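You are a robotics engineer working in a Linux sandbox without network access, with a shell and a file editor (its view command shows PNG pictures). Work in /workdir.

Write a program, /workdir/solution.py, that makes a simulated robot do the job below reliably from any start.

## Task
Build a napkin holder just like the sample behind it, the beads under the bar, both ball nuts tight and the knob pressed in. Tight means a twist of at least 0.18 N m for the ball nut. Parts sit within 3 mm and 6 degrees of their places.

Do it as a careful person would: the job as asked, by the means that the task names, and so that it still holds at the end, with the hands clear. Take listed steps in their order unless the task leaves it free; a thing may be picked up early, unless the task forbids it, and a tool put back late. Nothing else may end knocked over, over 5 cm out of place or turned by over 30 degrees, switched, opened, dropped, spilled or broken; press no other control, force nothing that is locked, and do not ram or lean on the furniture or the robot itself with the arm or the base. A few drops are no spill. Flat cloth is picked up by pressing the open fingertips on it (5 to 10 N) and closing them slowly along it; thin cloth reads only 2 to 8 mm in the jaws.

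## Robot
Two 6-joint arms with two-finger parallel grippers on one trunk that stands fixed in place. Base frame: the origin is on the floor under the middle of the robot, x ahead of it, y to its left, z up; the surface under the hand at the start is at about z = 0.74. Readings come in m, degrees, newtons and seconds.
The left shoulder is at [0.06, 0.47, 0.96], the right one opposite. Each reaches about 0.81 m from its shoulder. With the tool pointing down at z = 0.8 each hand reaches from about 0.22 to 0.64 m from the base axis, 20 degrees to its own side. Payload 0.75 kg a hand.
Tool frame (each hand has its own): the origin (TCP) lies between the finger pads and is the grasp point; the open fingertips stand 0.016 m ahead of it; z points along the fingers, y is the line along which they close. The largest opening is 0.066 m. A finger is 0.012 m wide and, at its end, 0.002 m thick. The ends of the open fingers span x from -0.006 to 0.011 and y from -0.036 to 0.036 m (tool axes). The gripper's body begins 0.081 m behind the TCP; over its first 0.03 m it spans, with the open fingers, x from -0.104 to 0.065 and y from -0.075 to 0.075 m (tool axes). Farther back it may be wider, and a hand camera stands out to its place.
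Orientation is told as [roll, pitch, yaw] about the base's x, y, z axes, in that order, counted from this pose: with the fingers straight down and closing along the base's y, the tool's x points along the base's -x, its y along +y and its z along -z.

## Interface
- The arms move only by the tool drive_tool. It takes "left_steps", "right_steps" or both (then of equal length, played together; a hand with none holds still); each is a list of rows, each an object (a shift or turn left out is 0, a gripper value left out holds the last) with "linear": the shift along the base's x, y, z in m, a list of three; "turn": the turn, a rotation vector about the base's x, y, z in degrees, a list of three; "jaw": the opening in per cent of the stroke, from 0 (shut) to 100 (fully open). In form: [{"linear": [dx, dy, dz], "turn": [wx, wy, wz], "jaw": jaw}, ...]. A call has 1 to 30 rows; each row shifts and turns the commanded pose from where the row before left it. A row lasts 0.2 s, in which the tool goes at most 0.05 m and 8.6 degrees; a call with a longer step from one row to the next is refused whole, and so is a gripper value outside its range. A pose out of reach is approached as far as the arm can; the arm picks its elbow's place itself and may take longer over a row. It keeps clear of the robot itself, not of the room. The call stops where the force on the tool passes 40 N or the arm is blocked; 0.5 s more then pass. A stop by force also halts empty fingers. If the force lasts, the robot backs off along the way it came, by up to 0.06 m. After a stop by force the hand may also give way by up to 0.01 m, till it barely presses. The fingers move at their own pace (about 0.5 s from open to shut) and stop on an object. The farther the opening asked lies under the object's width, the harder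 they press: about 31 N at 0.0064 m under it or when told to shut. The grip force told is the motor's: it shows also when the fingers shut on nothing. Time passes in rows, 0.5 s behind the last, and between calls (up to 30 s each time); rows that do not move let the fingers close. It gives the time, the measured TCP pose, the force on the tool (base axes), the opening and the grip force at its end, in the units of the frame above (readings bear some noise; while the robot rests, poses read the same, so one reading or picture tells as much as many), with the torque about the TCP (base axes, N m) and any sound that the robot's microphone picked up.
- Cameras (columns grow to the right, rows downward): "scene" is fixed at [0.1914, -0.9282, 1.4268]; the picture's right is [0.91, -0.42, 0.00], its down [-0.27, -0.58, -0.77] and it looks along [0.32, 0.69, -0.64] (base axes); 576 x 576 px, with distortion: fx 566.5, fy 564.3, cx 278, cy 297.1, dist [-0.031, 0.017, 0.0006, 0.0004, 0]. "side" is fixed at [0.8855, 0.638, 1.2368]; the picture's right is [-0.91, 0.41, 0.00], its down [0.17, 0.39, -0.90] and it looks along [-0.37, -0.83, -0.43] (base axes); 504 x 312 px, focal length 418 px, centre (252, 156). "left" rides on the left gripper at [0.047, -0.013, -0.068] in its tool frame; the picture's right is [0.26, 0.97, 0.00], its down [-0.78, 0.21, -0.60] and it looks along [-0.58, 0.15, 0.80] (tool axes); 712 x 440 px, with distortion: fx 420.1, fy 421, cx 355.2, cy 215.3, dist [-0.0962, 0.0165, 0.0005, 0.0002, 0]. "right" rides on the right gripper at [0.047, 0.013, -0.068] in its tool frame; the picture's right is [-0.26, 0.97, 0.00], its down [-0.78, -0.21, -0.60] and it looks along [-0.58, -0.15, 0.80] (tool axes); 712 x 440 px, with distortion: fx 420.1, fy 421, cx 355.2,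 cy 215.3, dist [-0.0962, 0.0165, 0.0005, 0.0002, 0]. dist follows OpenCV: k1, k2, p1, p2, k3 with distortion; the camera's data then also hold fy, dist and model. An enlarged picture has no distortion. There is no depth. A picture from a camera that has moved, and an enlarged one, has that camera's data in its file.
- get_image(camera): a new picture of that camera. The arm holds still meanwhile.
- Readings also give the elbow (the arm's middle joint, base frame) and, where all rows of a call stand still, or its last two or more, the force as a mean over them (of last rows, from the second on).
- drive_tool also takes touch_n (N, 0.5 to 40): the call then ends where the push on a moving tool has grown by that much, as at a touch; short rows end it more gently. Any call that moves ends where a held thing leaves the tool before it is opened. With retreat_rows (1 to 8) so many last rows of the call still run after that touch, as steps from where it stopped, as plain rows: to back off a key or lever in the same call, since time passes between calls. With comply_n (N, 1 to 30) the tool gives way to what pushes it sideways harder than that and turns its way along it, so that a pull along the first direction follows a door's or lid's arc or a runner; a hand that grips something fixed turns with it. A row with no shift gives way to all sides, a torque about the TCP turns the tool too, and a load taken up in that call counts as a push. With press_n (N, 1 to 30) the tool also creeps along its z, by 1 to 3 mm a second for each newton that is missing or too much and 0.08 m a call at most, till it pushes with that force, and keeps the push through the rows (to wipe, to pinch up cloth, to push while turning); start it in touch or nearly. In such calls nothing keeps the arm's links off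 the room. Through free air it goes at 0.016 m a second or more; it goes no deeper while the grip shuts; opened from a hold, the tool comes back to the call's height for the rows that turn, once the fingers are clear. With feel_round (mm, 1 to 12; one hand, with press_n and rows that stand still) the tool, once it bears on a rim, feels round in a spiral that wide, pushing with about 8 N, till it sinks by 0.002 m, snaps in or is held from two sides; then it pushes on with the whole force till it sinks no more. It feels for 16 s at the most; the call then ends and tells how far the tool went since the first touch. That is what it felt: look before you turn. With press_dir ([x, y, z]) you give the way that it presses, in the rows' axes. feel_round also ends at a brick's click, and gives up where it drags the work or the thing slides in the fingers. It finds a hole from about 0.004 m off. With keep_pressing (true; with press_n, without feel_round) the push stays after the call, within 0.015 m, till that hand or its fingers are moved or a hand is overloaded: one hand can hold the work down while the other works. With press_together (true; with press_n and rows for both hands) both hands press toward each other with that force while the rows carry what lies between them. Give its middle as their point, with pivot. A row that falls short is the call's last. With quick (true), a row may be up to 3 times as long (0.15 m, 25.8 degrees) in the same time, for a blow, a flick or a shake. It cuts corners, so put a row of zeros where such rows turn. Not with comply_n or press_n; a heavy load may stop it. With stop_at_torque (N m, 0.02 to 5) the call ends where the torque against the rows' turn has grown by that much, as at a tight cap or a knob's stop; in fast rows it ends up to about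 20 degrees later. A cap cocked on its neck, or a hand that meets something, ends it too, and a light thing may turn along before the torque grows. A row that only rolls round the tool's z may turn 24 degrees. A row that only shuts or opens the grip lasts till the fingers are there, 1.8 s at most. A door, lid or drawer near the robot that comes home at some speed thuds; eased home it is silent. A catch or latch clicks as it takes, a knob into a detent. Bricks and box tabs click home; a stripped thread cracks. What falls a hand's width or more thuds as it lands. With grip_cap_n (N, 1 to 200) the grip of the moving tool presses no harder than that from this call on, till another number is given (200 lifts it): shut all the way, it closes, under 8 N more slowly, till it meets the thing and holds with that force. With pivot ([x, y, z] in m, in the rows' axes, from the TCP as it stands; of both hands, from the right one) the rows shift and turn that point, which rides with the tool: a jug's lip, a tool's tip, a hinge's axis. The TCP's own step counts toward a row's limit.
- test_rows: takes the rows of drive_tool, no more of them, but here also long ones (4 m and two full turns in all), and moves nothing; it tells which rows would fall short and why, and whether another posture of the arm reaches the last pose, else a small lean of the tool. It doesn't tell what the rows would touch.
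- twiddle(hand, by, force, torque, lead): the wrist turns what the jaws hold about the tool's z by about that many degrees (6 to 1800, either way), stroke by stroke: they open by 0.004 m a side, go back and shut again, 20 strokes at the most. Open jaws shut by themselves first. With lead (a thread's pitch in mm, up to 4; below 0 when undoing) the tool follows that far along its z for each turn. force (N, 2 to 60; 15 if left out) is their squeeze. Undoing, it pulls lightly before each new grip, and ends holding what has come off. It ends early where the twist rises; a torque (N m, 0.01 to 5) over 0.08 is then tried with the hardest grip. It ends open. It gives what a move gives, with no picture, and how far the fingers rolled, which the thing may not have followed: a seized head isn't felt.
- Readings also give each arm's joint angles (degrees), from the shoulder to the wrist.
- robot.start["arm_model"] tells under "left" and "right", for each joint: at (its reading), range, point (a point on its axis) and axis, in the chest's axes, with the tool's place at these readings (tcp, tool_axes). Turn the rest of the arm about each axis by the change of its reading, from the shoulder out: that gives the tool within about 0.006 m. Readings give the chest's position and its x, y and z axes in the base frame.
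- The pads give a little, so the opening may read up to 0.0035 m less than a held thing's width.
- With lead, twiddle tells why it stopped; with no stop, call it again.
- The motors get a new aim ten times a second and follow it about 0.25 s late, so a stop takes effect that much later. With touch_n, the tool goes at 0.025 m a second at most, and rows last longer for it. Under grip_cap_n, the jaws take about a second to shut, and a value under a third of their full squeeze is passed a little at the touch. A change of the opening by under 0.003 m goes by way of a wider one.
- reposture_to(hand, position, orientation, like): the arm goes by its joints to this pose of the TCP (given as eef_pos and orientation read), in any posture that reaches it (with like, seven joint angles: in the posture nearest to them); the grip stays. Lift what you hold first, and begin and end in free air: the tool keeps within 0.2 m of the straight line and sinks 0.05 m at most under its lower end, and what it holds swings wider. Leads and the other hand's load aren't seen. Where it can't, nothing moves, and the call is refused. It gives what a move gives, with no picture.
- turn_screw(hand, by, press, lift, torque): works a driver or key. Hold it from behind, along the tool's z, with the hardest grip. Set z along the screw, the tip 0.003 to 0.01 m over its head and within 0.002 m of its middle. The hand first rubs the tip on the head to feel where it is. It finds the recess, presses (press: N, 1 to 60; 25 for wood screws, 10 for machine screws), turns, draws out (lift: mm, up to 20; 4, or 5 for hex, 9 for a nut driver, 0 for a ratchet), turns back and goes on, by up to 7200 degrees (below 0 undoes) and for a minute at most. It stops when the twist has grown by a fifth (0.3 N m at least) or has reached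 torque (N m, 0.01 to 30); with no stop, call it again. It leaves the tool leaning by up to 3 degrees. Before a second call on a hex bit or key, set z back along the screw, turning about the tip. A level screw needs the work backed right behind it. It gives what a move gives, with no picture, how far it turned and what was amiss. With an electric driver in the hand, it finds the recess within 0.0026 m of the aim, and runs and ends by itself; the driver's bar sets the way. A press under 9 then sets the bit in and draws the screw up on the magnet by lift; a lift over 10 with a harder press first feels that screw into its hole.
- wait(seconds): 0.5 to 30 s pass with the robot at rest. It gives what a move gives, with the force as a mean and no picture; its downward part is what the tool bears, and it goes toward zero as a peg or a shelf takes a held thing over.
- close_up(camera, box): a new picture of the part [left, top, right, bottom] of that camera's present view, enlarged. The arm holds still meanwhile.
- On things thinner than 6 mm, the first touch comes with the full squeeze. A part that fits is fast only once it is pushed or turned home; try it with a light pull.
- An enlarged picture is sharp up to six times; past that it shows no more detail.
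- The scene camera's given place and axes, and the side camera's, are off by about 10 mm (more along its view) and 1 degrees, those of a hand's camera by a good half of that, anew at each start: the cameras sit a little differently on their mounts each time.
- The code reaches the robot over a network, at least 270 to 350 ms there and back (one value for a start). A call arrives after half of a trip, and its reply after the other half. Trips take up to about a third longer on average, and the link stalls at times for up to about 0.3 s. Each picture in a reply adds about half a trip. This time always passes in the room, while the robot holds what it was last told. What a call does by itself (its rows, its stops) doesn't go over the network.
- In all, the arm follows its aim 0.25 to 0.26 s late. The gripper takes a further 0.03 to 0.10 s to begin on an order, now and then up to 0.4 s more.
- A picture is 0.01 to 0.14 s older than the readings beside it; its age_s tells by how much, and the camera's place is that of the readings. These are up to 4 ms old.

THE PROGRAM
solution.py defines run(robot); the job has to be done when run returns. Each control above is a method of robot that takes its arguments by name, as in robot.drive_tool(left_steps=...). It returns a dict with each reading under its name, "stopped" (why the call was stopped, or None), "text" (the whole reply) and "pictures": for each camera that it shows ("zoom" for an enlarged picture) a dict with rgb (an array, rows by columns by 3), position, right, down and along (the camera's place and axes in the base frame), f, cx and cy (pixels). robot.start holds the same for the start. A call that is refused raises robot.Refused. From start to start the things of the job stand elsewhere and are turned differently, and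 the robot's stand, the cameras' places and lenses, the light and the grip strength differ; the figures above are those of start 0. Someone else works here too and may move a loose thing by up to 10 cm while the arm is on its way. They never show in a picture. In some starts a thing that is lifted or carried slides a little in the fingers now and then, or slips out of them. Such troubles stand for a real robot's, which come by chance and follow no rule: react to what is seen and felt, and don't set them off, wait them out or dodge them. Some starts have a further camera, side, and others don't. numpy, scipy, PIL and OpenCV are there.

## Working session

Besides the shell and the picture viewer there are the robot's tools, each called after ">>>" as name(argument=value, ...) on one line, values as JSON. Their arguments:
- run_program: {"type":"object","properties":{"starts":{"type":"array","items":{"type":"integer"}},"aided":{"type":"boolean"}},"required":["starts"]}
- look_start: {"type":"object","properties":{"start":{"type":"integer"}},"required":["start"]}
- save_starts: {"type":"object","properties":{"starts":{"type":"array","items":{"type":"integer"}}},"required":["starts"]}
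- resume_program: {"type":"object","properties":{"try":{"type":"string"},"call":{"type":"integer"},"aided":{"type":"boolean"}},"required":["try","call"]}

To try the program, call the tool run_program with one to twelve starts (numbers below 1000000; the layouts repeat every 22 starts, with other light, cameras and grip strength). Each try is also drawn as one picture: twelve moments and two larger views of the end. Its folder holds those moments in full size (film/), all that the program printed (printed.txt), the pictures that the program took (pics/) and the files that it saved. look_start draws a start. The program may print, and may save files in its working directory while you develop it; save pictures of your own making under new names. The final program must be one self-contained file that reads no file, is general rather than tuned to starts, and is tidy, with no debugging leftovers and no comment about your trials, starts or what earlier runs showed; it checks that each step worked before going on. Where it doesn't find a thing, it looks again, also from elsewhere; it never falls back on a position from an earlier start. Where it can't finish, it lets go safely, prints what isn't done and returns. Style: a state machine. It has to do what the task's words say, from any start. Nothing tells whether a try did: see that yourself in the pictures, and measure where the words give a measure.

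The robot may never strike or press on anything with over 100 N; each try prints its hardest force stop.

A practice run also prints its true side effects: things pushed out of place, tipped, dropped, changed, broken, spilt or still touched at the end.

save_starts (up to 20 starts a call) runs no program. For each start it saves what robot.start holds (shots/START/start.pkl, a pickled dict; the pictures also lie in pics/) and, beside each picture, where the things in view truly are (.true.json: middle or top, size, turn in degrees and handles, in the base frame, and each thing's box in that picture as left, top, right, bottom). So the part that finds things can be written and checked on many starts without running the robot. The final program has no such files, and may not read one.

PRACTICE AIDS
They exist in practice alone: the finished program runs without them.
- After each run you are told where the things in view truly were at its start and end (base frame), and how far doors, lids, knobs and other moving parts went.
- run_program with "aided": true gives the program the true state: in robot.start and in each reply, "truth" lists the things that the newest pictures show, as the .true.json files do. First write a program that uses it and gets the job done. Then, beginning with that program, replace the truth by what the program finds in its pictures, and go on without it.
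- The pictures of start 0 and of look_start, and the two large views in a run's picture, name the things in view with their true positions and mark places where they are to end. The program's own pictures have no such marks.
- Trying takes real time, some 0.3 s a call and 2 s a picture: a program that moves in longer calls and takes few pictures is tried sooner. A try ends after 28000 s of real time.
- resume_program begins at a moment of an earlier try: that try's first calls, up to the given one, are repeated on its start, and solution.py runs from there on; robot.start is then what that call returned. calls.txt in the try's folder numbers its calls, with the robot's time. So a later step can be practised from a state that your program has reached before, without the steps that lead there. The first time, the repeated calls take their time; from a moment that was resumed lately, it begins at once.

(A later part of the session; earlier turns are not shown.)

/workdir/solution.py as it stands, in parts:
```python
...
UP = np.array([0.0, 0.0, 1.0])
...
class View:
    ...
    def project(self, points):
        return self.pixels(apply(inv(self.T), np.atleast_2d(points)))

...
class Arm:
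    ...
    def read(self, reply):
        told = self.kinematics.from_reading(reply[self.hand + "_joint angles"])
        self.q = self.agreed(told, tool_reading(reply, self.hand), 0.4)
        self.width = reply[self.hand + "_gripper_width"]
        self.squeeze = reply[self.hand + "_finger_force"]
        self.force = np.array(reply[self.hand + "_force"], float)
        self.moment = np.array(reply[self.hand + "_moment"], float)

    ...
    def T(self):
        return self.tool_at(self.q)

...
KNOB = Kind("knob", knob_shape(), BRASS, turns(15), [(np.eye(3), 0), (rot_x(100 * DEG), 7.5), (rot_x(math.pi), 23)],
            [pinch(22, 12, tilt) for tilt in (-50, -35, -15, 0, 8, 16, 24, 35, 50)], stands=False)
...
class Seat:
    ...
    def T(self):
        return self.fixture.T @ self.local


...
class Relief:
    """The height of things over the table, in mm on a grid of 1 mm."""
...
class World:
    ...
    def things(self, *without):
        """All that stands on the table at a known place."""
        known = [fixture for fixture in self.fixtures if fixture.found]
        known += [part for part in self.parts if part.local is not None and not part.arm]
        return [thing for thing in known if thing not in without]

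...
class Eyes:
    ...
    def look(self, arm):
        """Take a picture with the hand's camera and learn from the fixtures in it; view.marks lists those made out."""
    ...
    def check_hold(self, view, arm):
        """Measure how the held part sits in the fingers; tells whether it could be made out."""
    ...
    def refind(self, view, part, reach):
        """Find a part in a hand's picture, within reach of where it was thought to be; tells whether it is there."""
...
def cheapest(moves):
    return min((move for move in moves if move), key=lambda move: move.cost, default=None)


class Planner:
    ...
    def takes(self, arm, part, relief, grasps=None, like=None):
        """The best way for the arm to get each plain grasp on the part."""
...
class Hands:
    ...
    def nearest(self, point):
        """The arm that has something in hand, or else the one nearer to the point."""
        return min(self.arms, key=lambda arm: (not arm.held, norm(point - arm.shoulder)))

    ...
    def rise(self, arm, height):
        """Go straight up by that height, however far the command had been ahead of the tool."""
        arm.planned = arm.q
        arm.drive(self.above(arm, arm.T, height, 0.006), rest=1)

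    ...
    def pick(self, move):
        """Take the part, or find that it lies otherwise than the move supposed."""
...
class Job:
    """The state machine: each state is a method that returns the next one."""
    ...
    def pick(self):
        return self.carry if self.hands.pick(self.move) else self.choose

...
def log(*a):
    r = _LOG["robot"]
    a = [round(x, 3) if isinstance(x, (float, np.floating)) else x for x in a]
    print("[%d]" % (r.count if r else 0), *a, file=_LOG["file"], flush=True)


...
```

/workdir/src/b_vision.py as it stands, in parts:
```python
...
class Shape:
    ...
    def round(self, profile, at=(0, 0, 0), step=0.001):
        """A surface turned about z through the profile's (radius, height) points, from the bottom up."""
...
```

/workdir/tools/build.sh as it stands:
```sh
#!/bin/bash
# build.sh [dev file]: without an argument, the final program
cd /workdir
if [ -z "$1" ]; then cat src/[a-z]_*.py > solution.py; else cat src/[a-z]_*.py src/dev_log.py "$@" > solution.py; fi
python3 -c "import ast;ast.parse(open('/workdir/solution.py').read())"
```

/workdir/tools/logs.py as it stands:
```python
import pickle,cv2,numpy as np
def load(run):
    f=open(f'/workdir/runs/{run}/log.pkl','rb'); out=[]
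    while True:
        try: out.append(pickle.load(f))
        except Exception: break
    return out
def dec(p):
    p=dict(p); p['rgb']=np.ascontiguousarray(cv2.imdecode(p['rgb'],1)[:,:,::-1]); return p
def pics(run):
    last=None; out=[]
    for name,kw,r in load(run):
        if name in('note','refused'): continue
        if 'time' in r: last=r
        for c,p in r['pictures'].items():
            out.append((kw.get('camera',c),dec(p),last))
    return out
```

```bash
cd /workdir; cat src/j_planner.py
```

```text
# ---------------------------------------------------------------- choosing grasps and routes


def finger_points():
    """Points on the fingers, y counted from the pads: with each its side, and whether it is taken with the fingers open."""
    rows, knots = [], (-62, -34, -28, 16)
    for z in (16, 11, 4, -6, -18, -30, -45, -62):
        back, front, inner, outer = (np.interp(z, knots, values) for values in (
            (-24, -19, -17.5, -1.9), (26, 24, 17, 8.1), (5, 4.5, 4.2, 0), (36, 33, 21, 1.6)))
        rows += [(x * MM, side * y * MM, z * MM, side, opened) for x in np.linspace(back, front, 3 + (z < -10)) for side in (-1, 1)
                 for y, opened in ((inner, 0), ((inner + outer) / 2, 0.5), (outer, 1))]
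    return np.array(rows)


FINGERS = finger_points()
BODY = np.array([(x, y, z) for xs, half, z in (((-35, -17, 0, 17, 35), 75, -81), ((-104, -86, -68, -50), 38, -92),
                                               ((30, 48, 67), 38, -66), ((85,), 38, -105))
                 for x in xs for y in np.linspace(-half, half, half // 9 + 1)]) * MM
RODS = np.array([(-ROD_X, 0, 0), (ROD_X, 0, 0)])
HOLES = np.array([(x, y, 0) for x in (-ROD_X, ROD_X) for y in HOLES_Y])
BASE_AREA = np.array(list(itertools.product(np.linspace(-98, 98, 29), np.linspace(-78, 78, 23), [0]))) * MM
UPRIGHT = np.array([pose(R=R) for R in turns(15)])
POKES = sum((pinch(0, 1.5, tilt) for tilt in (-30, 0, 10, 20, 30, 40, 50)), [])
SHOVES = 10         # how often a part is moved in the hope that it can then be taken
AWKWARD = 9.0       # a take that costs more is better avoided
DETOUR = 4.0        # what it is worth to do without setting a part down on its way


def spread_out(poses, points):
    """The points as each of a stack of poses places them."""
    return points @ poses[:, :3, :3].transpose(0, 2, 1) + poses[:, None, :3, 3]


def marks_of(seat):
    """Points on the seat's fixture that a hand's camera had better see."""
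    return apply(seat.fixture.T, BASE_AREA[::17]) if seat else None


def hand_points(poses, widths, gaps):
    sideways = FINGERS[:, 3] * (np.reshape(widths, (-1, 1)) / 2 + np.reshape(gaps, (-1, 1)) * FINGERS[:, 4])
    return spread_out(poses, FINGERS[:, :3]) + sideways[..., None] * poses[:, None, :3, 1], spread_out(poses, BODY)


def crowding(relief, poses, widths, gaps, tight=False):
    """How little room the hand has at each pose; infinite where it has none, unless it may be a tight fit."""
    fingers, body = hand_points(poses, widths, gaps)
    cost = np.zeros(len(poses))
    for room, weight in zip(relief.rooms(fingers, 0, 1, 2, 3, 7), (20, 8, 3, 1.5, 0.5)):
        cost += np.where(room < -0.0006, weight, 0)
        cost += np.where(room < (-0.0018 if tight else -0.0006), math.inf if weight == 20 else 0, 0)
    for room, weight in zip(relief.rooms(body, 6 if tight else 9, 19), (math.inf, 1)):
        cost += np.where(room < 0.003, weight, 0)
    return cost


def options(arm, poses, grasps, relief, lift, like=None, marks=None, tight=False):
    """For each grasp that the arm can make on a part at one of these poses, and lift from there: its cost and the tool's pose.

    Poses turned like a given one are preferred, and those from which the camera sees the marks."""
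    grasps = list(grasps)
    if not grasps:
        return {}
    tools = poses[None] @ np.array([grasp.T for grasp in grasps])[:, None]
    cost = np.where(tools[..., 2, 2] < -0.3, 1 + tools[..., 2, 2], np.inf)
    for height in (0, lift + 0.018):
        live = np.isfinite(cost)
        cost[live] += arm.strain(shifted(tools[live], UP * height), 4 * DEG * tight)
    if like is not None:
        cost += 3 - (tools[..., :3, :3] * like[:3, :3]).sum((-1, -2))
    live = np.isfinite(cost)
    if marks is not None:
        cost[live] += 8 * np.maximum(0.2 - arm.outlook(shifted(tools[live], UP * lift), marks), 0)
    widths, gaps = np.array([(grasp.width, grasp.gap) for grasp in grasps])[np.nonzero(live)[0]].T
    cost[live] += crowding(relief, tools[live], widths, gaps, tight)
    return {grasp: (cost[i, j], tools[i, j]) for i, (grasp, j) in enumerate(zip(grasps, cost.argmin(1))) if np.isfinite(cost[i, j])}


class Move:
    """A part to be taken with a grasp, and where it is to go: one of some poses, in a seat or free, for good or for now."""

    def __init__(self, cost, arm, part, grasp, taking):
        self.cost, self.arm, self.part, self.grasp, self.taking = cost, arm, part, grasp, taking
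        self.effort = cost
        self.spot = self.seat = self.shift = None
        self.final = False

    def to(self, cost, spot, seat=None, final=False):
        move = copy.copy(self)
        move.cost, move.spot, move.seat, move.final = self.cost + cost, spot, seat, final
        return move


def cheapest(moves):
    return min((move for move in moves if move), key=lambda move: move.cost, default=None)


class Planner:
    """Chooses which arm takes which part in which way, and where the base has to stand for that."""

    def __init__(self, world, arms):
        self.world, self.arms = world, arms

    def distances(self, points):
        return np.stack([np.linalg.norm((points - arm.shoulder)[..., :2], axis=-1) for arm in self.arms])

    def urgency(self, seat):
        """Sorts seats: filled ones first, then those far from the rack for spindles, and for the rest those hardest to reach."""
        place = seat.T[:3, 3]
        return not seat.part, -(norm(place - self.world.rack.T[:3, 3]) if seat.kind in SPINDLES else self.distances(place).min())

    def takes(self, arm, part, relief, grasps=None, like=None):
        """The best way for the arm to get each plain grasp on the part."""
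        if part.arm:
            grasp = Grasp(inv(part.local), part.grasp.width, 0.0, part.grasp.fitting)
            return {grasp: Move(0.0, arm, part, grasp, None)} if part.arm is arm else {}
        found = {}
        for grasp, (cost, T) in options(arm, part.T @ part.kind.alike, grasps or part.kind.grasps, relief, 0.022, like).items():
            plain = grasp.plain
            cost += plain.cost + grasp.cost * (grasp is not plain) + 2 * part.failed.count((arm, plain))
            found[plain] = cheapest([found.get(plain), Move(cost, arm, part, grasp, T)])
        return found

    def all_takes(self, parts):
        """For each arm, the best way to get each plain grasp on any of the parts; and the relief with them all."""
        ground = Relief(self.world.things(*parts))
        lying = [part for part in parts if not part.arm]
        found = {arm: {} for arm in self.arms}
        for part in parts:
            relief = Relief([other for other in lying if other is not part], ground)
            for arm in self.arms:
                for plain, move in self.takes(arm, part, relief).items():
                    found[arm][plain] = cheapest([found[arm].get(plain), move])
        return found, Relief(lying, ground) if len(parts) > 1 else ground

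    def releases(self, kind, spot, seat, topple):
        """The poses in which a part may be let go at a spot: as it is to lie, or aslant, so that it falls over into that."""
        if seat or not topple or kind is PLATE or kind is NUT:
            return spot @ kind.alike
        poses = [spot @ pose(R=rot(axis * angle * DEG)) for axis in np.eye(3)[:1 + kind.round] for angle in (-38, 38)]
        floor = apply(spot, kind.bulk)[:, 2].min()
        return np.vstack([shifted(T, UP * (floor - apply(T, kind.bulk)[:, 2].min())) @ kind.alike for T in poses])

    def puts(self, takes, spot, seat, relief, topple=False):
        """The best of these takes that lets the part go at the spot."""
        if not takes:
            return None
        first = next(iter(takes.values()))
        lift = seat.entries[0] + 0.005 if seat else 0.022
        found = options(first.arm, self.releases(first.part.kind, spot, seat, topple), takes, relief, lift)
        return cheapest(takes[plain].to(cost + 2 * topple, T @ inv(plain.T), seat) for plain, (cost, T) in found.items())

    def spots(self, kind, arms, near, relief, allowed=None):
        """Free places within these arms' reach where a part can be left, the handiest first, as (pose, seat)."""
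        world = self.world
        which = [self.arms.index(arm) for arm in arms]

        def score(points):
            distance = self.distances(points)[which]
            return (np.maximum(distance.max(0) - 0.44, 0) + np.maximum(0.36 - distance.min(0), 0)
                    + 0.1 * np.linalg.norm((points - near)[..., :2], axis=-1))
        if not kind.stands:
            sockets = [seat for seat in world.stores + world.seats if seat.kind in SPINDLES and kind in SPINDLES and not seat.part]
            return [(seat.T, seat) for seat in sorted(sockets, key=lambda seat: score(seat.T[:3, 3]))[:6]]
        points = np.array(list(itertools.product(np.arange(WORK[0][0], 0.7, 0.015), np.arange(WORK[0][1], WORK[1][1], 0.015), [0])))
        points = points[world.beyond(points) < -0.005]
        points[:, 2] = relief.top(points)
        points = points[(points[:, 2] < BASE_Z + MM) & (relief.top(points, 19) < points[:, 2] + MM)]
        sole = np.array(list(itertools.product(*(np.linspace(a - 0.007, b + 0.007, int((b - a) / 0.009) + 3)
                                                 for a, b in zip(kind.low[:2], kind.high[:2])), [0])))
        found, chosen = [], []
        for point in points[np.argsort(score(points))[:900]]:
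            if all(norm(point - other) > 0.028 for other in chosen):
                poses = np.array([pose(point, R) @ kind.rests[0] for R in turns(180 if kind.round else 20, 180)])
                soles = spread_out(poses, sole)
                free = ((np.abs(relief.top(soles, 7) - point[2]) < MM) & (np.abs(relief.top(soles) - point[2]) < MM)).all(1)
                free &= (world.beyond(soles) < 0.01).all(1) & (allowed(soles).all(1) if allowed else True)
                found += [(T, None) for T in poses[free]]
                chosen += [point] * int(free.any())
                if len(chosen) == 10 or len(found) > 40:
                    break
        return found

    def route(self, seat):
        """The next move on the best way to fill a seat: straight into it, or to a place where the part is taken anew."""
        kind = seat.kind
        parts = [part for part in self.world.parts if part.kind is kind and not part.done and part.local is not None]
        takes, relief = self.all_takes([part for part in parts if part.arm] or
                                       [part for part in parts if norm((part.T - seat.T)[:2, 3]) < 0.012] or parts)
        lift, best, seating = seat.entries[0] + 0.005, None, {}
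        fitting = [grasp for grasp in kind.grasps if grasp.fitting and grasp.plain is grasp]
        for arm in self.arms:
            held = [grasp for grasp in takes[arm] if grasp.fitting and grasp not in fitting]
            seating[arm] = options(arm, seat.T @ kind.alike, fitting + held, relief, lift, marks=marks_of(seat))
            best = cheapest([best] + [takes[arm][grasp].to(cost, seat.T, seat, True) for grasp, (cost, _) in seating[arm].items()
                                      if grasp in takes[arm]])
        for first, second in itertools.product(self.arms, repeat=2):
            onward = {grasp: cost + grasp.cost for grasp, (cost, _) in seating[second].items() if grasp in fitting}
            if not takes[first] or not onward:
                continue
            least = DETOUR + cheapest(takes[first].values()).cost + min(onward.values())
            if best and best.cost < least + 1:
                continue
            for spot, socket in self.spots(kind, (first, second), seat.T[:3, 3], relief):
                again = options(second, spot @ kind.alike, onward, relief, 0.022) if socket is not seat else {}
                if again:
                    rest = DETOUR + min(cost + onward[grasp] for grasp, (cost, _) in again.items())
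                    move = self.puts(takes[first], spot, socket, relief)
                    if not move or move.cost > cheapest(takes[first].values()).cost + 5:
                        move = cheapest([move, self.puts(takes[first], spot, socket, relief, True)])
                    best = cheapest([best, move and move.to(rest, move.spot, socket)])
        return best

    def stow(self, part, allowed=None):
        """The best move that leaves a part at a free and handy place."""
        takes, relief = self.all_takes([part])
        return cheapest(self.puts(takes[arm], spot, socket, relief, topple) for arm in self.arms if takes[arm]
                        for spot, socket in self.spots(part.kind, [arm], part.T[:3, 3], relief, allowed)[:12]
                        for topple in (False, True))

    # bringing awkward parts within reach

    def prospect(self, kind, T, relief):
        """What it would cost to take a part that lies at T."""
        ghost = Part(kind)
        ghost.move(T)
        return min([move.cost for arm in self.arms for move in self.takes(arm, ghost, relief).values()] + [2 * AWKWARD])

    def surroundings(self, part):
        """The relief that will surround a part when its turn comes."""
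        world = self.world
        turn = next(i for i, seat in enumerate(world.seats) if seat.kind is part.kind)
        earlier = [seat for seat in world.seats[:turn] if not seat.part]
        relief = Relief(world.things(part, *(other for other in world.parts if not other.done
                                             and any(other.kind is seat.kind for seat in earlier))))
        for seat in earlier:
            relief.add(seat.kind.shape, seat.T)
        return relief

    def stranded(self):
        """The loose parts that could hardly be taken when their turn comes."""
        return [part for part in self.world.things(*self.world.fixtures) if not part.seat and part.shoves < 4
                and self.prospect(part.kind, part.T, self.surroundings(part)) > AWKWARD]

    def drag(self, part):
        """The best way to draw a part to where it can be taken. A ring on its edge is drawn so that it falls flat."""
        world, kind, T = self.world, part.kind, part.T
        relief, later = Relief(world.things(part)), self.surroundings(part)
        rolls = kind.round and abs(T[2, 2]) < 0.7
        topples, body = rolls and kind.length < 0.02, apply(T, 0.88 * kind.bulk)
        top = T[:3, 3] + UP * (kind.bulk * (np.abs(T[2, :3]) > 0.5) @ T[2, :3]).max()
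        touches = np.vstack([pose(top) @ UPRIGHT @ grasp.T for grasp in POKES])
        best = None
        for direction in (heading(a * DEG) for a in range(0, 360, 20)):
            if rolls and abs(direction @ T[:3, 2]) < 0.85:
                continue
            tools, effort = shifted(touches, direction * 0.002 * topples), 0.0
            for step in range(4 if topples else 13):
                shift = direction * 0.009 * step
                way = shifted(tools, shift)
                strain = [arm.strain(way) + arm.strain(shifted(way, UP * 0.035)) for arm in self.arms]
                effort = np.maximum(effort, strain + crowding(relief, way, 0.0, 0.0) + 1 + way[:, 2, 2])
                if (np.isinf(effort.min()) or step and relief.rooms(body + shift, 0)[0] < -0.0015
                        or world.beyond(top + shift) > max(world.beyond(top), 0) + 0.03):
                    break
                if step in ((3,) if topples else (2, 4, 6, 9, 12)):
                    end = relief.lay(kind, pose(top + shift / 2) if topples else shifted(T, shift))
                    hemmed = sum(later.rooms(apply(end, kind.bulk), margin)[0] < -0.002 for margin in (3, 7, 15, 23))
                    far = max(self.distances(end[:3, 3]).min() - 0.55, 0)
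                    which, touch = np.unravel_index(effort.argmin(), effort.shape)
                    move = Move(0.5 * effort.min(), self.arms[which], part, None, tools[touch])
                    move.shift = shift
                    best = cheapest([best, move.to(self.prospect(kind, end, later) + hemmed + 20 * far + 15 * norm(shift), end)])
        return best

    # bringing the base within reach

    def unhandiness(self, poses):
        """How badly the arms could work on the base at each of these poses."""
        world = self.world
        rods, holes = self.distances(spread_out(poses, RODS)), self.distances(spread_out(poses, HOLES))
        shared = np.minimum(holes.max(0).min(1), self.distances(np.array([seat.T[:3, 3] for seat in world.stores[:8]])).max(0).min())
        nut_side = self.distances(world.tray.T[:3, 3]).argmin()
        return (150 * np.maximum(rods.min(0) - 0.558, 0).sum(1) + 12 * np.maximum(rods[nut_side] - 0.558, 0).sum(1)
                + 50 * np.maximum(holes.min(0) - 0.635, 0).sum(1) + 50 * np.maximum(shared - 0.635, 0))

    def pulls(self):
        """The pulls on its rods that best bring the base within reach, each as the rod's index and the base's pose after it."""
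        world = self.world
        best = self.unhandiness(world.base.T[None])[0] - 2.0, []
        if best[0] < 0:
            return []
        fixed = Relief(world.fixtures[1:])
        loose = Relief([part for part in world.things(*world.fixtures) if not part.seat and part.T[2, 3] < TABLE_Z + 0.0215])
        rim = BASE_AREA[(np.abs(BASE_AREA[:, :2]) > mm(97, 77)).any(1)][::2]
        steps = np.array([0.015 * heading(a * DEG) for a in range(0, 360, 20)])
        poses, spent, histories = world.base.T[None], np.zeros(1), [[]]
        for _ in range(16):
            parent, rod, step = (index.ravel() for index in np.indices((len(poses), 2, len(steps))))
            lever_arm = np.einsum("nij,nj->ni", poses[parent, :3, :3], RODS[rod])
            grip = poses[parent, :3, 3] + lever_arm + steps[step]
            turn = np.cross(lever_arm, steps[step])[:, 2] / (0.11 ** 2 + ROD_X ** 2)
            new = poses[parent]
            new[:, :3, :3] = Rotation.from_rotvec(np.outer(turn, UP)).as_matrix() @ new[:, :3, :3]
            new[:, :3, 3] = grip - np.einsum("nij,nj->ni", new[:, :3, :3], RODS[rod])
            outline, far = spread_out(new, rim), self.distances(grip).min(0)
            cost = spent[parent] + 0.06 + 5 * np.maximum(far - 0.66, 0) + 0.15 * (loose.top(outline, 7) > TABLE_Z).any(1)
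            cost += [0.5 * bool(histories[p] and histories[p][-1][0] != r) for p, r in zip(parent, rod)]
            for margin, weight in ((3, 5.0), (7, 0.5), (15, 0.1)):
                cost += weight * (fixed.top(outline, margin) > TABLE_Z).any(1)
            cost += np.where((far > 0.73) | (world.beyond(outline).max(1) > 0.025), np.inf, 0)
            total = cost + self.unhandiness(new)
            order = np.argsort(total)[:np.isfinite(total).sum()]
            if not len(order):
                break
            cells = np.round(np.c_[new[order, :2, 3] / 0.008, np.arctan2(new[order, 1, 0], new[order, 0, 0]) / (4 * DEG)])
            order = order[np.sort(np.unique(cells, axis=0, return_index=True)[1])][:150]
            poses, spent, histories = new[order], cost[order], [histories[parent[i]] + [(rod[i], new[i])] for i in order]
            best = min(best, (total[order[0]], histories[0]), key=lambda item: item[0])
        return best[1]
```

```bash
cd /workdir; cat > exp/k1.py <<'EOF'


def choose(job):
    w, hands, planner = job.world, job.hands, job.planner
    knob = next(p for p in w.parts if p.kind is KNOB)
    log("knob", knob.T[:3, 3], knob.T[2, :3])
    arm = hands.nearest(knob.T[:3, 3])
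    def zoom(view, point, half):
        u, v = view.project(point)
        job.robot.close_up(camera=arm.hand, box=[int(u - half), int(v - half * 0.62), int(u + half), int(v + half * 0.62)])
    for turn in (0, 60):
        view = hands.view(arm, knob.T[:3, 3], 0.26, turn, 50)
        job.eyes.refind(view, knob, 0.03)
        zoom(view, knob.T[:3, 3] + UP * 0.01, 60)
    relief = Relief(w.things(knob))
    for grasps in (KNOB.grasps[-1:], KNOB.grasps[-2:], KNOB.grasps):
        moves = [m for a in job.arms for m in planner.takes(a, knob, relief, grasps).values()]
        if moves:
            break
    move = cheapest(moves)
    arm = move.arm
    log("grasp", KNOB.grasps.index(move.grasp))
    hands.pick(move)
    hands.rise(arm, 0.06)
    view = job.eyes.look(arm)
    job.eyes.check_hold(view, arm)
    zoom(view, knob.T[:3, 3] + UP * 0.008, 150)
    return None
Job.choose = choose
EOF
tools/build.sh exp/k1.py; python3 -c "import ast;ast.parse(open('solution.py').read())"
```

```text
(no output)
```

>>> run_program(starts=[0,4,7])

```text
start 0: the program crashed; ended at 103 s after 52 calls; force stops 0; side effects: none; picture: runs/023_start0/film.png
truly, at the start (base frame, m): holder base middle [0.503, -0.184, 0.796], turned 0.0 degrees; teal bead middle [0.406, 0.175, 0.762], turned -89.0 degrees; teal bead middle [0.407, 0.119, 0.762], turned -89.0 degrees; teal weight bar middle [0.623, -0.475, 0.762], turned -13.0 degrees; name plate middle [0.623, 0.095, 0.774], turned -89.0 degrees; dark spindle middle [0.551, 0.178, 0.786], turned -89.0 degrees; dark spindle middle [0.554, 0.01, 0.786], turned -89.0 degrees; dark spindle middle [0.482, 0.12, 0.786], turned -89.0 degrees; dark spindle middle [0.483, 0.064, 0.786], turned -89.0 degrees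; pale spindle middle [0.552, 0.122, 0.786], turned -89.0 degrees; pale spindle middle [0.553, 0.066, 0.786], turned -89.0 degrees; pale spindle middle [0.481, 0.176, 0.786], turned -89.0 degrees; pale spindle middle [0.484, 0.008, 0.786], turned -89.0 degrees; top rail middle [0.32, -0.289, 0.746], turned 76.0 degrees; top rail middle [0.451, -0.606, 0.76], turned -104.0 degrees; brass collar middle [0.392, -0.061, 0.744], turned 93.0 degrees
truly, at the end (base frame, m): holder base middle [0.503, -0.184, 0.796], turned 0.0 degrees; teal bead middle [0.406, 0.175, 0.762], turned -89.0 degrees; teal bead middle [0.407, 0.119, 0.762], turned -89.0 degrees; teal weight bar middle [0.623, -0.475, 0.762], turned -13.0 degrees; name plate middle [0.623, 0.095, 0.774], turned -89.0 degrees; dark spindle middle [0.551, 0.178, 0.786], turned -89.0 degrees; dark spindle middle [0.554, 0.01, 0.786], turned -89.0 degrees; dark spindle middle [0.482, 0.12, 0.786], turned -89.0 degrees; dark spindle middle [0.483, 0.064, 0.786], turned -89.0 degrees; pale spindle middle [0.552, 0.122, 0.786], turned -89.0 degrees; pale spindle middle [0.553, 0.066, 0.786], turned -89.0 degrees; pale spindle middle [0.481, 0.176, 0.786], turned -89.0 degrees; pale spindle middle [0.484, 0.008, 0.786], turned -89.0 degrees; top rail middle [0.32, -0.289, 0.746], turned 76.0 degrees; top rail middle [0.451, -0.606, 0.76], turned -104.0 degrees; brass collar middle [0.392, -0.061, 0.744], turned 93.0 degrees
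the base was not found
Traceback (most recent call last):
  File "solution.py", line 2859, in run
    job.run(dev_start(job))  #dbg
    ~~~~~~~^^^^^^^^^^^^^^^^
  File "solution.py", line 2591, in run
    state = state()
  File "solution.py", line 3019, in choose
    zoom(view, knob.T[:3, 3] + UP * 0.01, 60)
    ~~~~^^^^^^^^^^^^^^^^^^^^^^^^^^^^^^^^^^^^^
  File "solution.py", line 3014, in zoom
    u, v = view.project(point)
    ^^^^
ValueError: not enough values to unpack (expected 2, got 1)

start 4: the program crashed; ended at 79 s after 36 calls; force stops 0; side effects: none; picture: runs/023_start4/film.png
truly, at the start (base frame, m): holder base middle [0.402, -0.208, 0.796], turned -70.0 degrees; teal bead middle [0.341, 0.209, 0.762], turned 22.0 degrees; teal bead middle [0.34, 0.133, 0.762], turned -90.0 degrees; teal weight bar middle [0.572, -0.477, 0.762], turned -92.0 degrees; name plate middle [0.555, 0.105, 0.774], turned -90.0 degrees; dark spindle middle [0.485, 0.189, 0.786], turned -90.0 degrees; dark spindle middle [0.485, 0.021, 0.786], turned -90.0 degrees; dark spindle middle [0.415, 0.133, 0.786], turned -90.0 degrees; dark spindle middle [0.415, 0.077, 0.786], turned -90.0 degrees; pale spindle middle [0.485, 0.133, 0.786], turned -90.0 degrees; pale spindle middle [0.485, 0.077, 0.786], turned -90.0 degrees; pale spindle middle [0.415, 0.189, 0.786], turned -90.0 degrees; pale spindle middle [0.415, 0.021, 0.786], turned -90.0 degrees; top rail middle [0.465, -0.423, 0.762], turned 120.0 degrees; top rail middle [0.349, -0.636, 0.746], turned -31.0 degrees; brass collar middle [0.255, 0.191, 0.748], turned 43.0 degrees
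truly, at the end (base frame, m): holder base middle [0.402, -0.208, 0.796], turned -70.0 degrees; teal bead middle [0.341, 0.209, 0.762], turned 22.0 degrees; teal bead middle [0.34, 0.133, 0.762], turned -90.0 degrees; teal weight bar middle [0.572, -0.477, 0.762], turned -92.0 degrees; name plate middle [0.555, 0.105, 0.774], turned -90.0 degrees; dark spindle middle [0.485, 0.189, 0.786], turned -90.0 degrees; dark spindle middle [0.485, 0.021, 0.786], turned -90.0 degrees; dark spindle middle [0.415, 0.133, 0.786], turned -90.0 degrees; dark spindle middle [0.415, 0.077, 0.786], turned -90.0 degrees; pale spindle middle [0.485, 0.133, 0.786], turned -90.0 degrees; pale spindle middle [0.485, 0.077, 0.786], turned -90.0 degrees; pale spindle middle [0.415, 0.189, 0.786], turned -90.0 degrees; pale spindle middle [0.415, 0.021, 0.786], turned -90.0 degrees; top rail middle [0.465, -0.423, 0.762], turned 120.0 degrees; top rail middle [0.349, -0.636, 0.746], turned -31.0 degrees; brass collar middle [0.255, 0.191, 0.748], turned 43.0 degrees
Traceback (most recent call last):
  File "solution.py", line 2859, in run
    job.run(dev_start(job))  #dbg
    ~~~~~~~^^^^^^^^^^^^^^^^
  File "solution.py", line 2591, in run
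    state = state()
  File "solution.py", line 3019, in choose
    zoom(view, knob.T[:3, 3] + UP * 0.01, 60)
    ~~~~^^^^^^^^^^^^^^^^^^^^^^^^^^^^^^^^^^^^^
  File "solution.py", line 3014, in zoom
    u, v = view.project(point)
    ^^^^
ValueError: not enough values to unpack (expected 2, got 1)

start 7: the program crashed; ended at 86 s after 37 calls; force stops 0; side effects: none; picture: runs/023_start7/film.png
truly, at the start (base frame, m): holder base middle [0.39, -0.135, 0.796], turned -156.0 degrees; teal bead middle [0.351, 0.183, 0.762], turned -76.0 degrees; teal bead middle [0.344, 0.148, 0.762], turned -87.0 degrees; teal weight bar middle [0.581, -0.421, 0.762], turned -98.0 degrees; name plate middle [0.561, 0.13, 0.774], turned -87.0 degrees; dark spindle middle [0.486, 0.211, 0.786], turned -87.0 degrees; dark spindle middle [0.495, 0.043, 0.786], turned -87.0 degrees; dark spindle middle [0.419, 0.151, 0.786], turned -87.0 degrees; dark spindle middle [0.422, 0.095, 0.786], turned -87.0 degrees; pale spindle middle [0.489, 0.155, 0.786], turned -87.0 degrees; pale spindle middle [0.492, 0.099, 0.786], turned -87.0 degrees; pale spindle middle [0.417, 0.207, 0.786], turned -87.0 degrees; pale spindle middle [0.425, 0.039, 0.786], turned -87.0 degrees; top rail middle [0.639, -0.497, 0.746], turned 80.0 degrees; top rail middle [0.413, -0.551, 0.746], turned -11.0 degrees; brass collar middle [0.305, 0.085, 0.76], turned 96.0 degrees
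truly, at the end (base frame, m): holder base middle [0.39, -0.135, 0.796], turned -156.0 degrees; teal bead middle [0.351, 0.183, 0.762], turned -76.0 degrees; teal bead middle [0.344, 0.148, 0.762], turned -87.0 degrees; teal weight bar middle [0.581, -0.421, 0.762], turned -98.0 degrees; name plate middle [0.561, 0.13, 0.774], turned -87.0 degrees; dark spindle middle [0.486, 0.211, 0.786], turned -87.0 degrees; dark spindle middle [0.495, 0.043, 0.786], turned -87.0 degrees; dark spindle middle [0.419, 0.151, 0.786], turned -87.0 degrees; dark spindle middle [0.422, 0.095, 0.786], turned -87.0 degrees; pale spindle middle [0.489, 0.155, 0.786], turned -87.0 degrees; pale spindle middle [0.492, 0.099, 0.786], turned -87.0 degrees; pale spindle middle [0.417, 0.207, 0.786], turned -87.0 degrees; pale spindle middle [0.425, 0.039, 0.786], turned -87.0 degrees; top rail middle [0.639, -0.497, 0.746], turned 80.0 degrees; top rail middle [0.413, -0.551, 0.746], turned -11.0 degrees; brass collar middle [0.305, 0.085, 0.76], turned 96.0 degrees
Traceback (most recent call last):
  File "solution.py", line 2859, in run
    job.run(dev_start(job))  #dbg
    ~~~~~~~^^^^^^^^^^^^^^^^
  File "solution.py", line 2591, in run
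    state = state()
  File "solution.py", line 3019, in choose
    zoom(view, knob.T[:3, 3] + UP * 0.01, 60)
    ~~~~^^^^^^^^^^^^^^^^^^^^^^^^^^^^^^^^^^^^^
  File "solution.py", line 3014, in zoom
    u, v = view.project(point)
    ^^^^
ValueError: not enough values to unpack (expected 2, got 1)
```

```bash
cd /workdir; sed -i 's/u, v = view.project(point)/u, v = view.project(point).ravel()/' exp/k1.py; tools/build.sh exp/k1.py; cut -c1-170 runs/023_start0/out.txt | head -70; cat tools/t_z.py
```

```text
[0] STATE survey t=0 cpu=1
[0] mount left 0.943 338
[0] go left [0.26 0.57 1.05] room 197 1 1
[1] mount right 0.973 336
[1] go right [ 0.26 -0.57  1.05] room 197 1 1
[3] TROUBLE the base was not found
[3] STATE recover t=9 cpu=10
[3] STATE survey t=9 cpu=10
[4] mount left 0.959 339
[5] mount right 0.99 337
[19] STATE calibrate t=9 cpu=19
[19] go right [ 0.44 -0.44  1.02] room 196 1 1
[21] look right base 0.93/110/1 tray 0.93/171/2
[21] go right [ 0.37 -0.23  1.03] room 236 1 1
[23] look right base 0.96/499/0 rack 0.76/254/5 tray 0.90/86/0
[23] go right [ 0.51 -0.26  0.99] room 203 1 1
[25] look right base 0.95/590/3 rack 0.79/315/1
[25] go right [ 0.42 -0.11  0.98] room 110 1 1
[27] look right base 0.97/523/1 tray 0.94/126/2
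[27] go right [ 0.26 -0.57  1.05] room 110 1 1
[28] go left [0.44 0.13 1.  ] room 198 1 1
[30] look left base 1.00/59/1 rack 0.75/287/4
[30] go left [ 0.38 -0.04  0.99] room 210 1 1
[32] look left base 0.92/487/2 rack 0.87/99/0 tray 0.95/122/0
[32] go left [0.46 0.02 0.95] room 164 1 1
[34] look left base 0.93/517/0 tray 0.87/161/1
[34] go left [ 0.33 -0.06  0.95] room 146 1 1
[36] look left base 0.91/523/1 rack 0.81/122/1 tray 0.90/124/0
[36] STATE take_stock t=70 cpu=22
[36] go left [0.26 0.57 1.05] room 144 1 1
[50] confirm base 0.64/506 [-0.39  0.06  0.13 -0.23 -0.06  0.06]
[50] confirm rack 0.58/351 [-1.4  -2.16  0.61 -0.2  -0.11 -0.26]
[50] confirm tray 0.93/253 [ 0.29  0.51 -0.56 -0.03  0.02 -0.04]
[50] stored pale spindle 0.72 0.85
[50] stored pale spindle 0.90 -0.15
[50] stored pale spindle 0.92 -0.06
[50] stored pale spindle 0.94 0.85
[50] stored pale spindle 0.84 0.84
[50] stored pale spindle 0.90 -0.05
[50] stored name plate 0.91 0.63
[50] search bar (np.float64(0.98), array([ 625.53, -468.96,  761.67]), array([ 0., -0.,  1.]))
[50] search rail (np.float64(0.95), array([ 452.74, -601.57,  760.93]), array([0.17, 0.11, 0.98]))
[50] search rail (np.float64(0.84), array([566.  , 236.07, 761.39]), array([-0.16,  0.99, -0.  ]))
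[50] search dark spindle (np.float64(0.58), array([433.74,  83.5 , 762.57]), array([-0.,  1.,  0.]))
[50] search dark spindle (np.float64(0.58), array([433.74,  83.5 , 762.57]), array([-0.,  1.,  0.]))
[50] search dark spindle (np.float64(0.58), array([433.74,  83.5 , 762.57]), array([-0.,  1.,  0.]))
[50] search dark spindle (np.float64(0.58), array([433.74,  83.5 , 762.57]), array([-0.,  1.,  0.]))
[50] search knob (np.float64(0.91), array([ 378.59, -471.62,  756.  ]), array([-0.,  0.,  1.]))
[50] search ball nut (np.float64(1.0), array([ 382.34, -540.89,  768.46]), array([0., 0., 1.]))
[50] search ball nut (np.float64(0.93), array([ 355.84, -396.41,  768.73]), array([0., 0., 1.]))
[50] search bead None
[50] search bead None
[50] search collar (np.float64(0.27), array([ 298.32, -314.97,  748.1 ]), array([-0.,  1.,  0.]))
[50] search collar (np.float64(0.27), array([ 298.32, -314.97,  748.1 ]), array([-0.,  1.,  0.]))
[50] STATE choose t=76 cpu=38
[50] knob [ 0.38 -0.47  0.76] [-0.  0.  1.]
[50] go right [ 0.26 -0.42  0.93] room 94 1 1
[52] look right base 0.92/80/1 tray 0.99/171/2
[52] refind knob 0.91 0.91/63 [ 0.07 -1.61  0.   -0.6  -0.71  0.01]
# t_z.py run half_px scale cols call...: crops about the noted part, raw beside overlay
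from lib import *
run=sys.argv[1]; half=int(sys.argv[2]); sc=int(sys.argv[3]); cols=int(sys.argv[4]); calls=list(map(int,sys.argv[5:])); L=load(run); n=0; ims=[]; cur=None; items=[]
KIND={k.name:k for k in (BEAD,COLLAR,BAR,RAIL,DARK_SPINDLE,PALE_SPINDLE,PLATE,NUT,KNOB)}
MEM={'base':BASE_MEMBERS,'rack':RACK_MEMBERS,'tray':TRAY_MEMBERS}
for name,kw,r in L:
    if name not in('note','refused','start'):
        n+=1; cur=None
        if n in calls and r.get('pictures'): cur=dict(v=View(dec(list(r['pictures'].values())[0])),n=n,fix=[],part=None); items.append(cur)
    elif name=='note' and cur:
        if kw=='view': cur['v'].T=r[1]; cur['fix']=r[4]; cur['tool']=r[2]
        if kw=='part': cur['part']=r
for c in items:
    v=c['v']; raw=draw(v,[(KIND['bead'].shape,SAME)],pose((0,0,9)),sc=sc); im=raw.copy()
    for nm,T in c['fix']:
        if nm in MEM: draw(v,MEM[nm],T,im=im,sc=sc,col=(0,200,0))
    p=apply(c['tool'],TIP)
    if c['part']: draw(v,[(KIND[c['part'][0]].shape,SAME)],c['part'][1],im=im,sc=sc,col=(0,0,255)); p=c['part'][1][:3,3]
    u=np.clip(v.project(p)[0],half,(v.width-half,v.height-half)).astype(int)*sc; h=half*sc
    for i in (raw,im)[:1+(not os.environ.get('RAW'))]:
        ims.append(i[u[1]-h:u[1]+h,u[0]-h:u[0]+h].copy()); cv2.putText(ims[-1],str(c['n']),(3,14),0,.5,(0,255,255),1)
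cv2.imwrite('/workdir/view/out.png',mont(ims,cols))
```

View /workdir/start0/pics/000_scene.png

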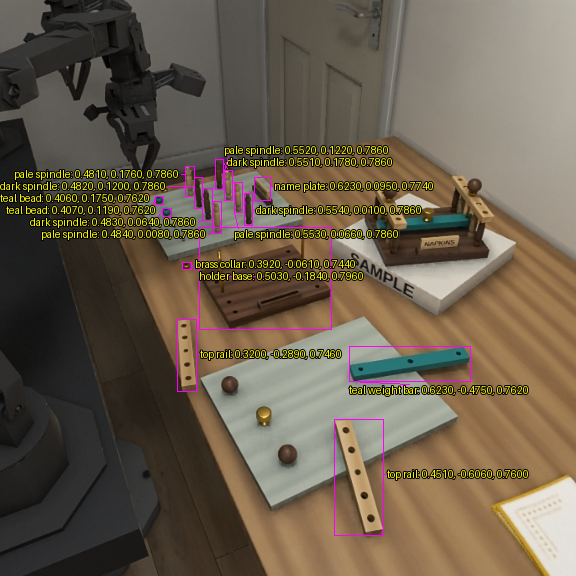

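```bash
cd /workdir; ls shots | tr '\n' ' '; python3 - <<'EOF'
import pickle,glob,os,numpy as np
for d in sorted(glob.glob('shots/*'),key=lambda d:int(os.path.basename(d))):
    s=pickle.load(open(d+'/start.pkl','rb')); p=s['pictures']['scene']
    print(os.path.basename(d), np.round(p['position'],2), np.round(p['along'],2), p['rgb'].shape[:2], round(p['f']), 'side' in s['pictures'])
EOF
cat tools/lib.py
```

```text
0 1 10 11 12 13 14 15 16 17 18 19 2 20 21 22 23 3 4 5 6 7 8 9 0 [ 0.19 -0.93  1.43] [ 0.32  0.69 -0.64] (576, 576) 566 True
1 [ 0.6  -0.43  1.75] [-0.14  0.32 -0.94] (576, 576) 497 True
2 [ 0.57 -0.58  1.79] [-0.03  0.35 -0.94] (576, 576) 524 True
3 [0.88 0.29 2.11] [-0.25 -0.31 -0.92] (576, 576) 723 True
4 [ 0.32 -0.33  1.87] [ 0.1   0.11 -0.99] (576, 576) 492 True
5 [ 0.44 -0.1   1.82] [ 0.05 -0.02 -1.  ] (576, 576) 504 True
6 [0.72 0.01 1.78] [-0.29 -0.06 -0.96] (576, 576) 587 True
7 [ 0.29 -0.25  2.19] [ 0.17  0.09 -0.98] (576, 576) 698 True
8 [ 0.74 -0.29  1.74] [-0.11  0.32 -0.94] (576, 576) 578 True
9 [ 0.81 -0.36  1.79] [-0.26  0.28 -0.92] (576, 576) 529 True
10 [ 0.49 -0.31  1.81] [-0.02  0.1  -1.  ] (576, 576) 525 True
11 [ 0.75 -0.2   1.79] [-0.24  0.13 -0.96] (576, 576) 484 True
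12 [ 0.57 -0.39  2.16] [ 0.02  0.19 -0.98] (576, 576) 719 True
13 [0.25 0.01 1.77] [ 0.26 -0.09 -0.96] (576, 576) 568 True
14 [ 0.31 -0.3   2.17] [ 0.08  0.14 -0.99] (576, 576) 661 True
15 [0.83 0.07 2.11] [-0.23 -0.08 -0.97] (576, 576) 764 True
16 [ 0.72 -0.5   1.79] [-0.26  0.36 -0.9 ] (576, 576) 533 True
17 [ 0.57 -0.31  1.8 ] [-0.01  0.22 -0.98] (576, 576) 505 True
18 [ 0.76 -0.34  1.77] [-0.28  0.24 -0.93] (576, 576) 473 True
19 [ 0.55 -0.13  1.84] [ 0.03 -0.03 -1.  ] (576, 576) 494 True
20 [ 0.46 -0.58  2.16] [ 0.03  0.24 -0.97] (576, 576) 748 True
21 [ 0.66 -0.23  1.84] [-0.23  0.03 -0.97] (576, 576) 544 True
22 [ 0.32 -0.33  1.83] [ 0.16  0.16 -0.98] (576, 576) 535 True
23 [ 0.83 -0.31  2.11] [-0.32  0.14 -0.94] (576, 576) 726 True
import sys,time,os
sys.path.insert(0,'/workdir/tools')
from logs import *; from mont import mont
for _f in sorted(os.listdir('/workdir/src')):
    if _f[1]=='_' and _f.endswith('.py'): exec(compile(open('/workdir/src/'+_f).read(),_f,'exec'))
exec(open('/workdir/src/dev_log.py').read())
U6=np.array([1e3,1e3,1e3,1/DEG,1/DEG,1/DEG])
def draw(view,members,T,others=(),im=None,col=(0,255,0),sc=2,gamma=0.6):
    if im is None:
        im=cv2.resize(view.rgb[:,:,::-1],None,fx=sc,fy=sc,interpolation=cv2.INTER_CUBIC); im=np.ascontiguousarray((255*(im/255.)**gamma).astype(np.uint8))
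    P,N,s,o=contour(view,members,T,others,3.0)
    if len(P):
        for p in view.project(apply(T,P)): cv2.circle(im,tuple(np.round(((p+.5)*sc-.5)*16).astype(int).tolist()),int(10*max(1,sc/2)),col,-1,cv2.LINE_AA,4)
    return im
def reading(r,h): return pose(r[h+'_eef_pos'],Rotation.from_euler('xyz',r[h+'_orientation'],degrees=True).as_matrix()@TOOL_DOWN)
from scipy.spatial import cKDTree
def dense(view,members,T):
    eye=apply(inv(T),view.T[:3,3]); Ps=[];Ns=[]
    for sh,M in members:
        P,N,_=sh.outline(apply(inv(M),eye)); Ps.append(apply(M,P)); Ns.append(N@M[:3,:3].T)
    P=np.vstack(Ps); N=unit(((np.vstack(Ns)@T[:3,:3].T)@view.T[:3,:3])[:,:2])
    return view.project(apply(T,P)),N
def fit_params(make,G,keys,data,iters=4,reach=3,eps=5e-5,verbose=True):
    """data: list of [view,T,cov,others,extra]; make(G,extra)->members"""
    G=dict(G)
    for it in range(iters):
        A=np.eye(len(keys))/0.003**2; b=np.zeros(len(keys)); sup=[]
        cache={}
        for d in data:
            view,T,cov,others,ex=d
            key=repr(ex)
            if key not in cache: cache[key]=(make(G,ex),[make({**G,k:G[k]+eps},ex) for k in keys])
            mem,alts=cache[key]
            f=refine(view,mem,T,T,cov,others,(reach,3),3.0); d[1]=T=f.T; sup.append(f.support)
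            P,N,S,_=contour(view,mem,T,others,3.0)
            if len(P)<6: continue
            px,J=pixel_rates(view,T,P,N); off,bel=edge_candidates(view,px,N,S,reach)
            like=bel*np.exp(-.5*(off/(reach*.5))**2); tot=like.sum(1); w=tot/(tot+.15); r=(like*off).sum(1)/(tot+1e-9)
            Jg=[]
            for m in alts:
                q,n=dense(view,m,T)
                i=cKDTree(np.c_[q,n*6]).query(np.c_[px,N*6])[1]
                dd=((q[i]-px)*n[i]).sum(1); dd[np.abs(dd)>1.5]=0
                Jg.append(dd/eps)
            Jg=np.array(Jg).T
            Hpp=(J*w[:,None]).T@J+np.linalg.inv(cov); Hpg=(J*w[:,None]).T@Jg
            A+=(Jg*w[:,None]).T@Jg-Hpg.T@np.linalg.solve(Hpp,Hpg)
            b+=Jg.T@(w*r)-Hpg.T@np.linalg.solve(Hpp,J.T@(w*r))
        x=np.linalg.solve(A,b)
        for k,v in zip(keys,x): G[k]+=v
        if verbose and it in(0,iters-1): print('sup %.3f'%np.mean(sup),' '.join('%s=%.2f'%(k,G[k]*1e3) for k in keys))
    return G
def darkmask(v):
    return cv2.dilate((cv2.morphologyEx(((v.smooth.max(2)<45)&(np.ptp(v.smooth,axis=2)<9)).astype(np.uint8),cv2.MORPH_OPEN,np.ones((15,15)))),np.ones((7,7)))>0
def topview(v,z,x0,x1,y0,y1,res):
    xs=np.arange(x1,x0,-res); ys=np.arange(y1,y0,-res)
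    X,Y=np.meshgrid(xs,ys,indexing='ij')
    px=v.project(np.c_[X.ravel(),Y.ravel(),np.full(X.size,z)]).reshape(*X.shape,2).astype(np.float32)
    return cv2.remap(v.rgb[:,:,::-1].copy(),px[...,0],px[...,1],cv2.INTER_CUBIC)
def rawview(f):
    import json
    j=json.load(open(f+'.json')); j['rgb']=cv2.imread(f+'.png')[:,:,::-1]; return View(j)
```

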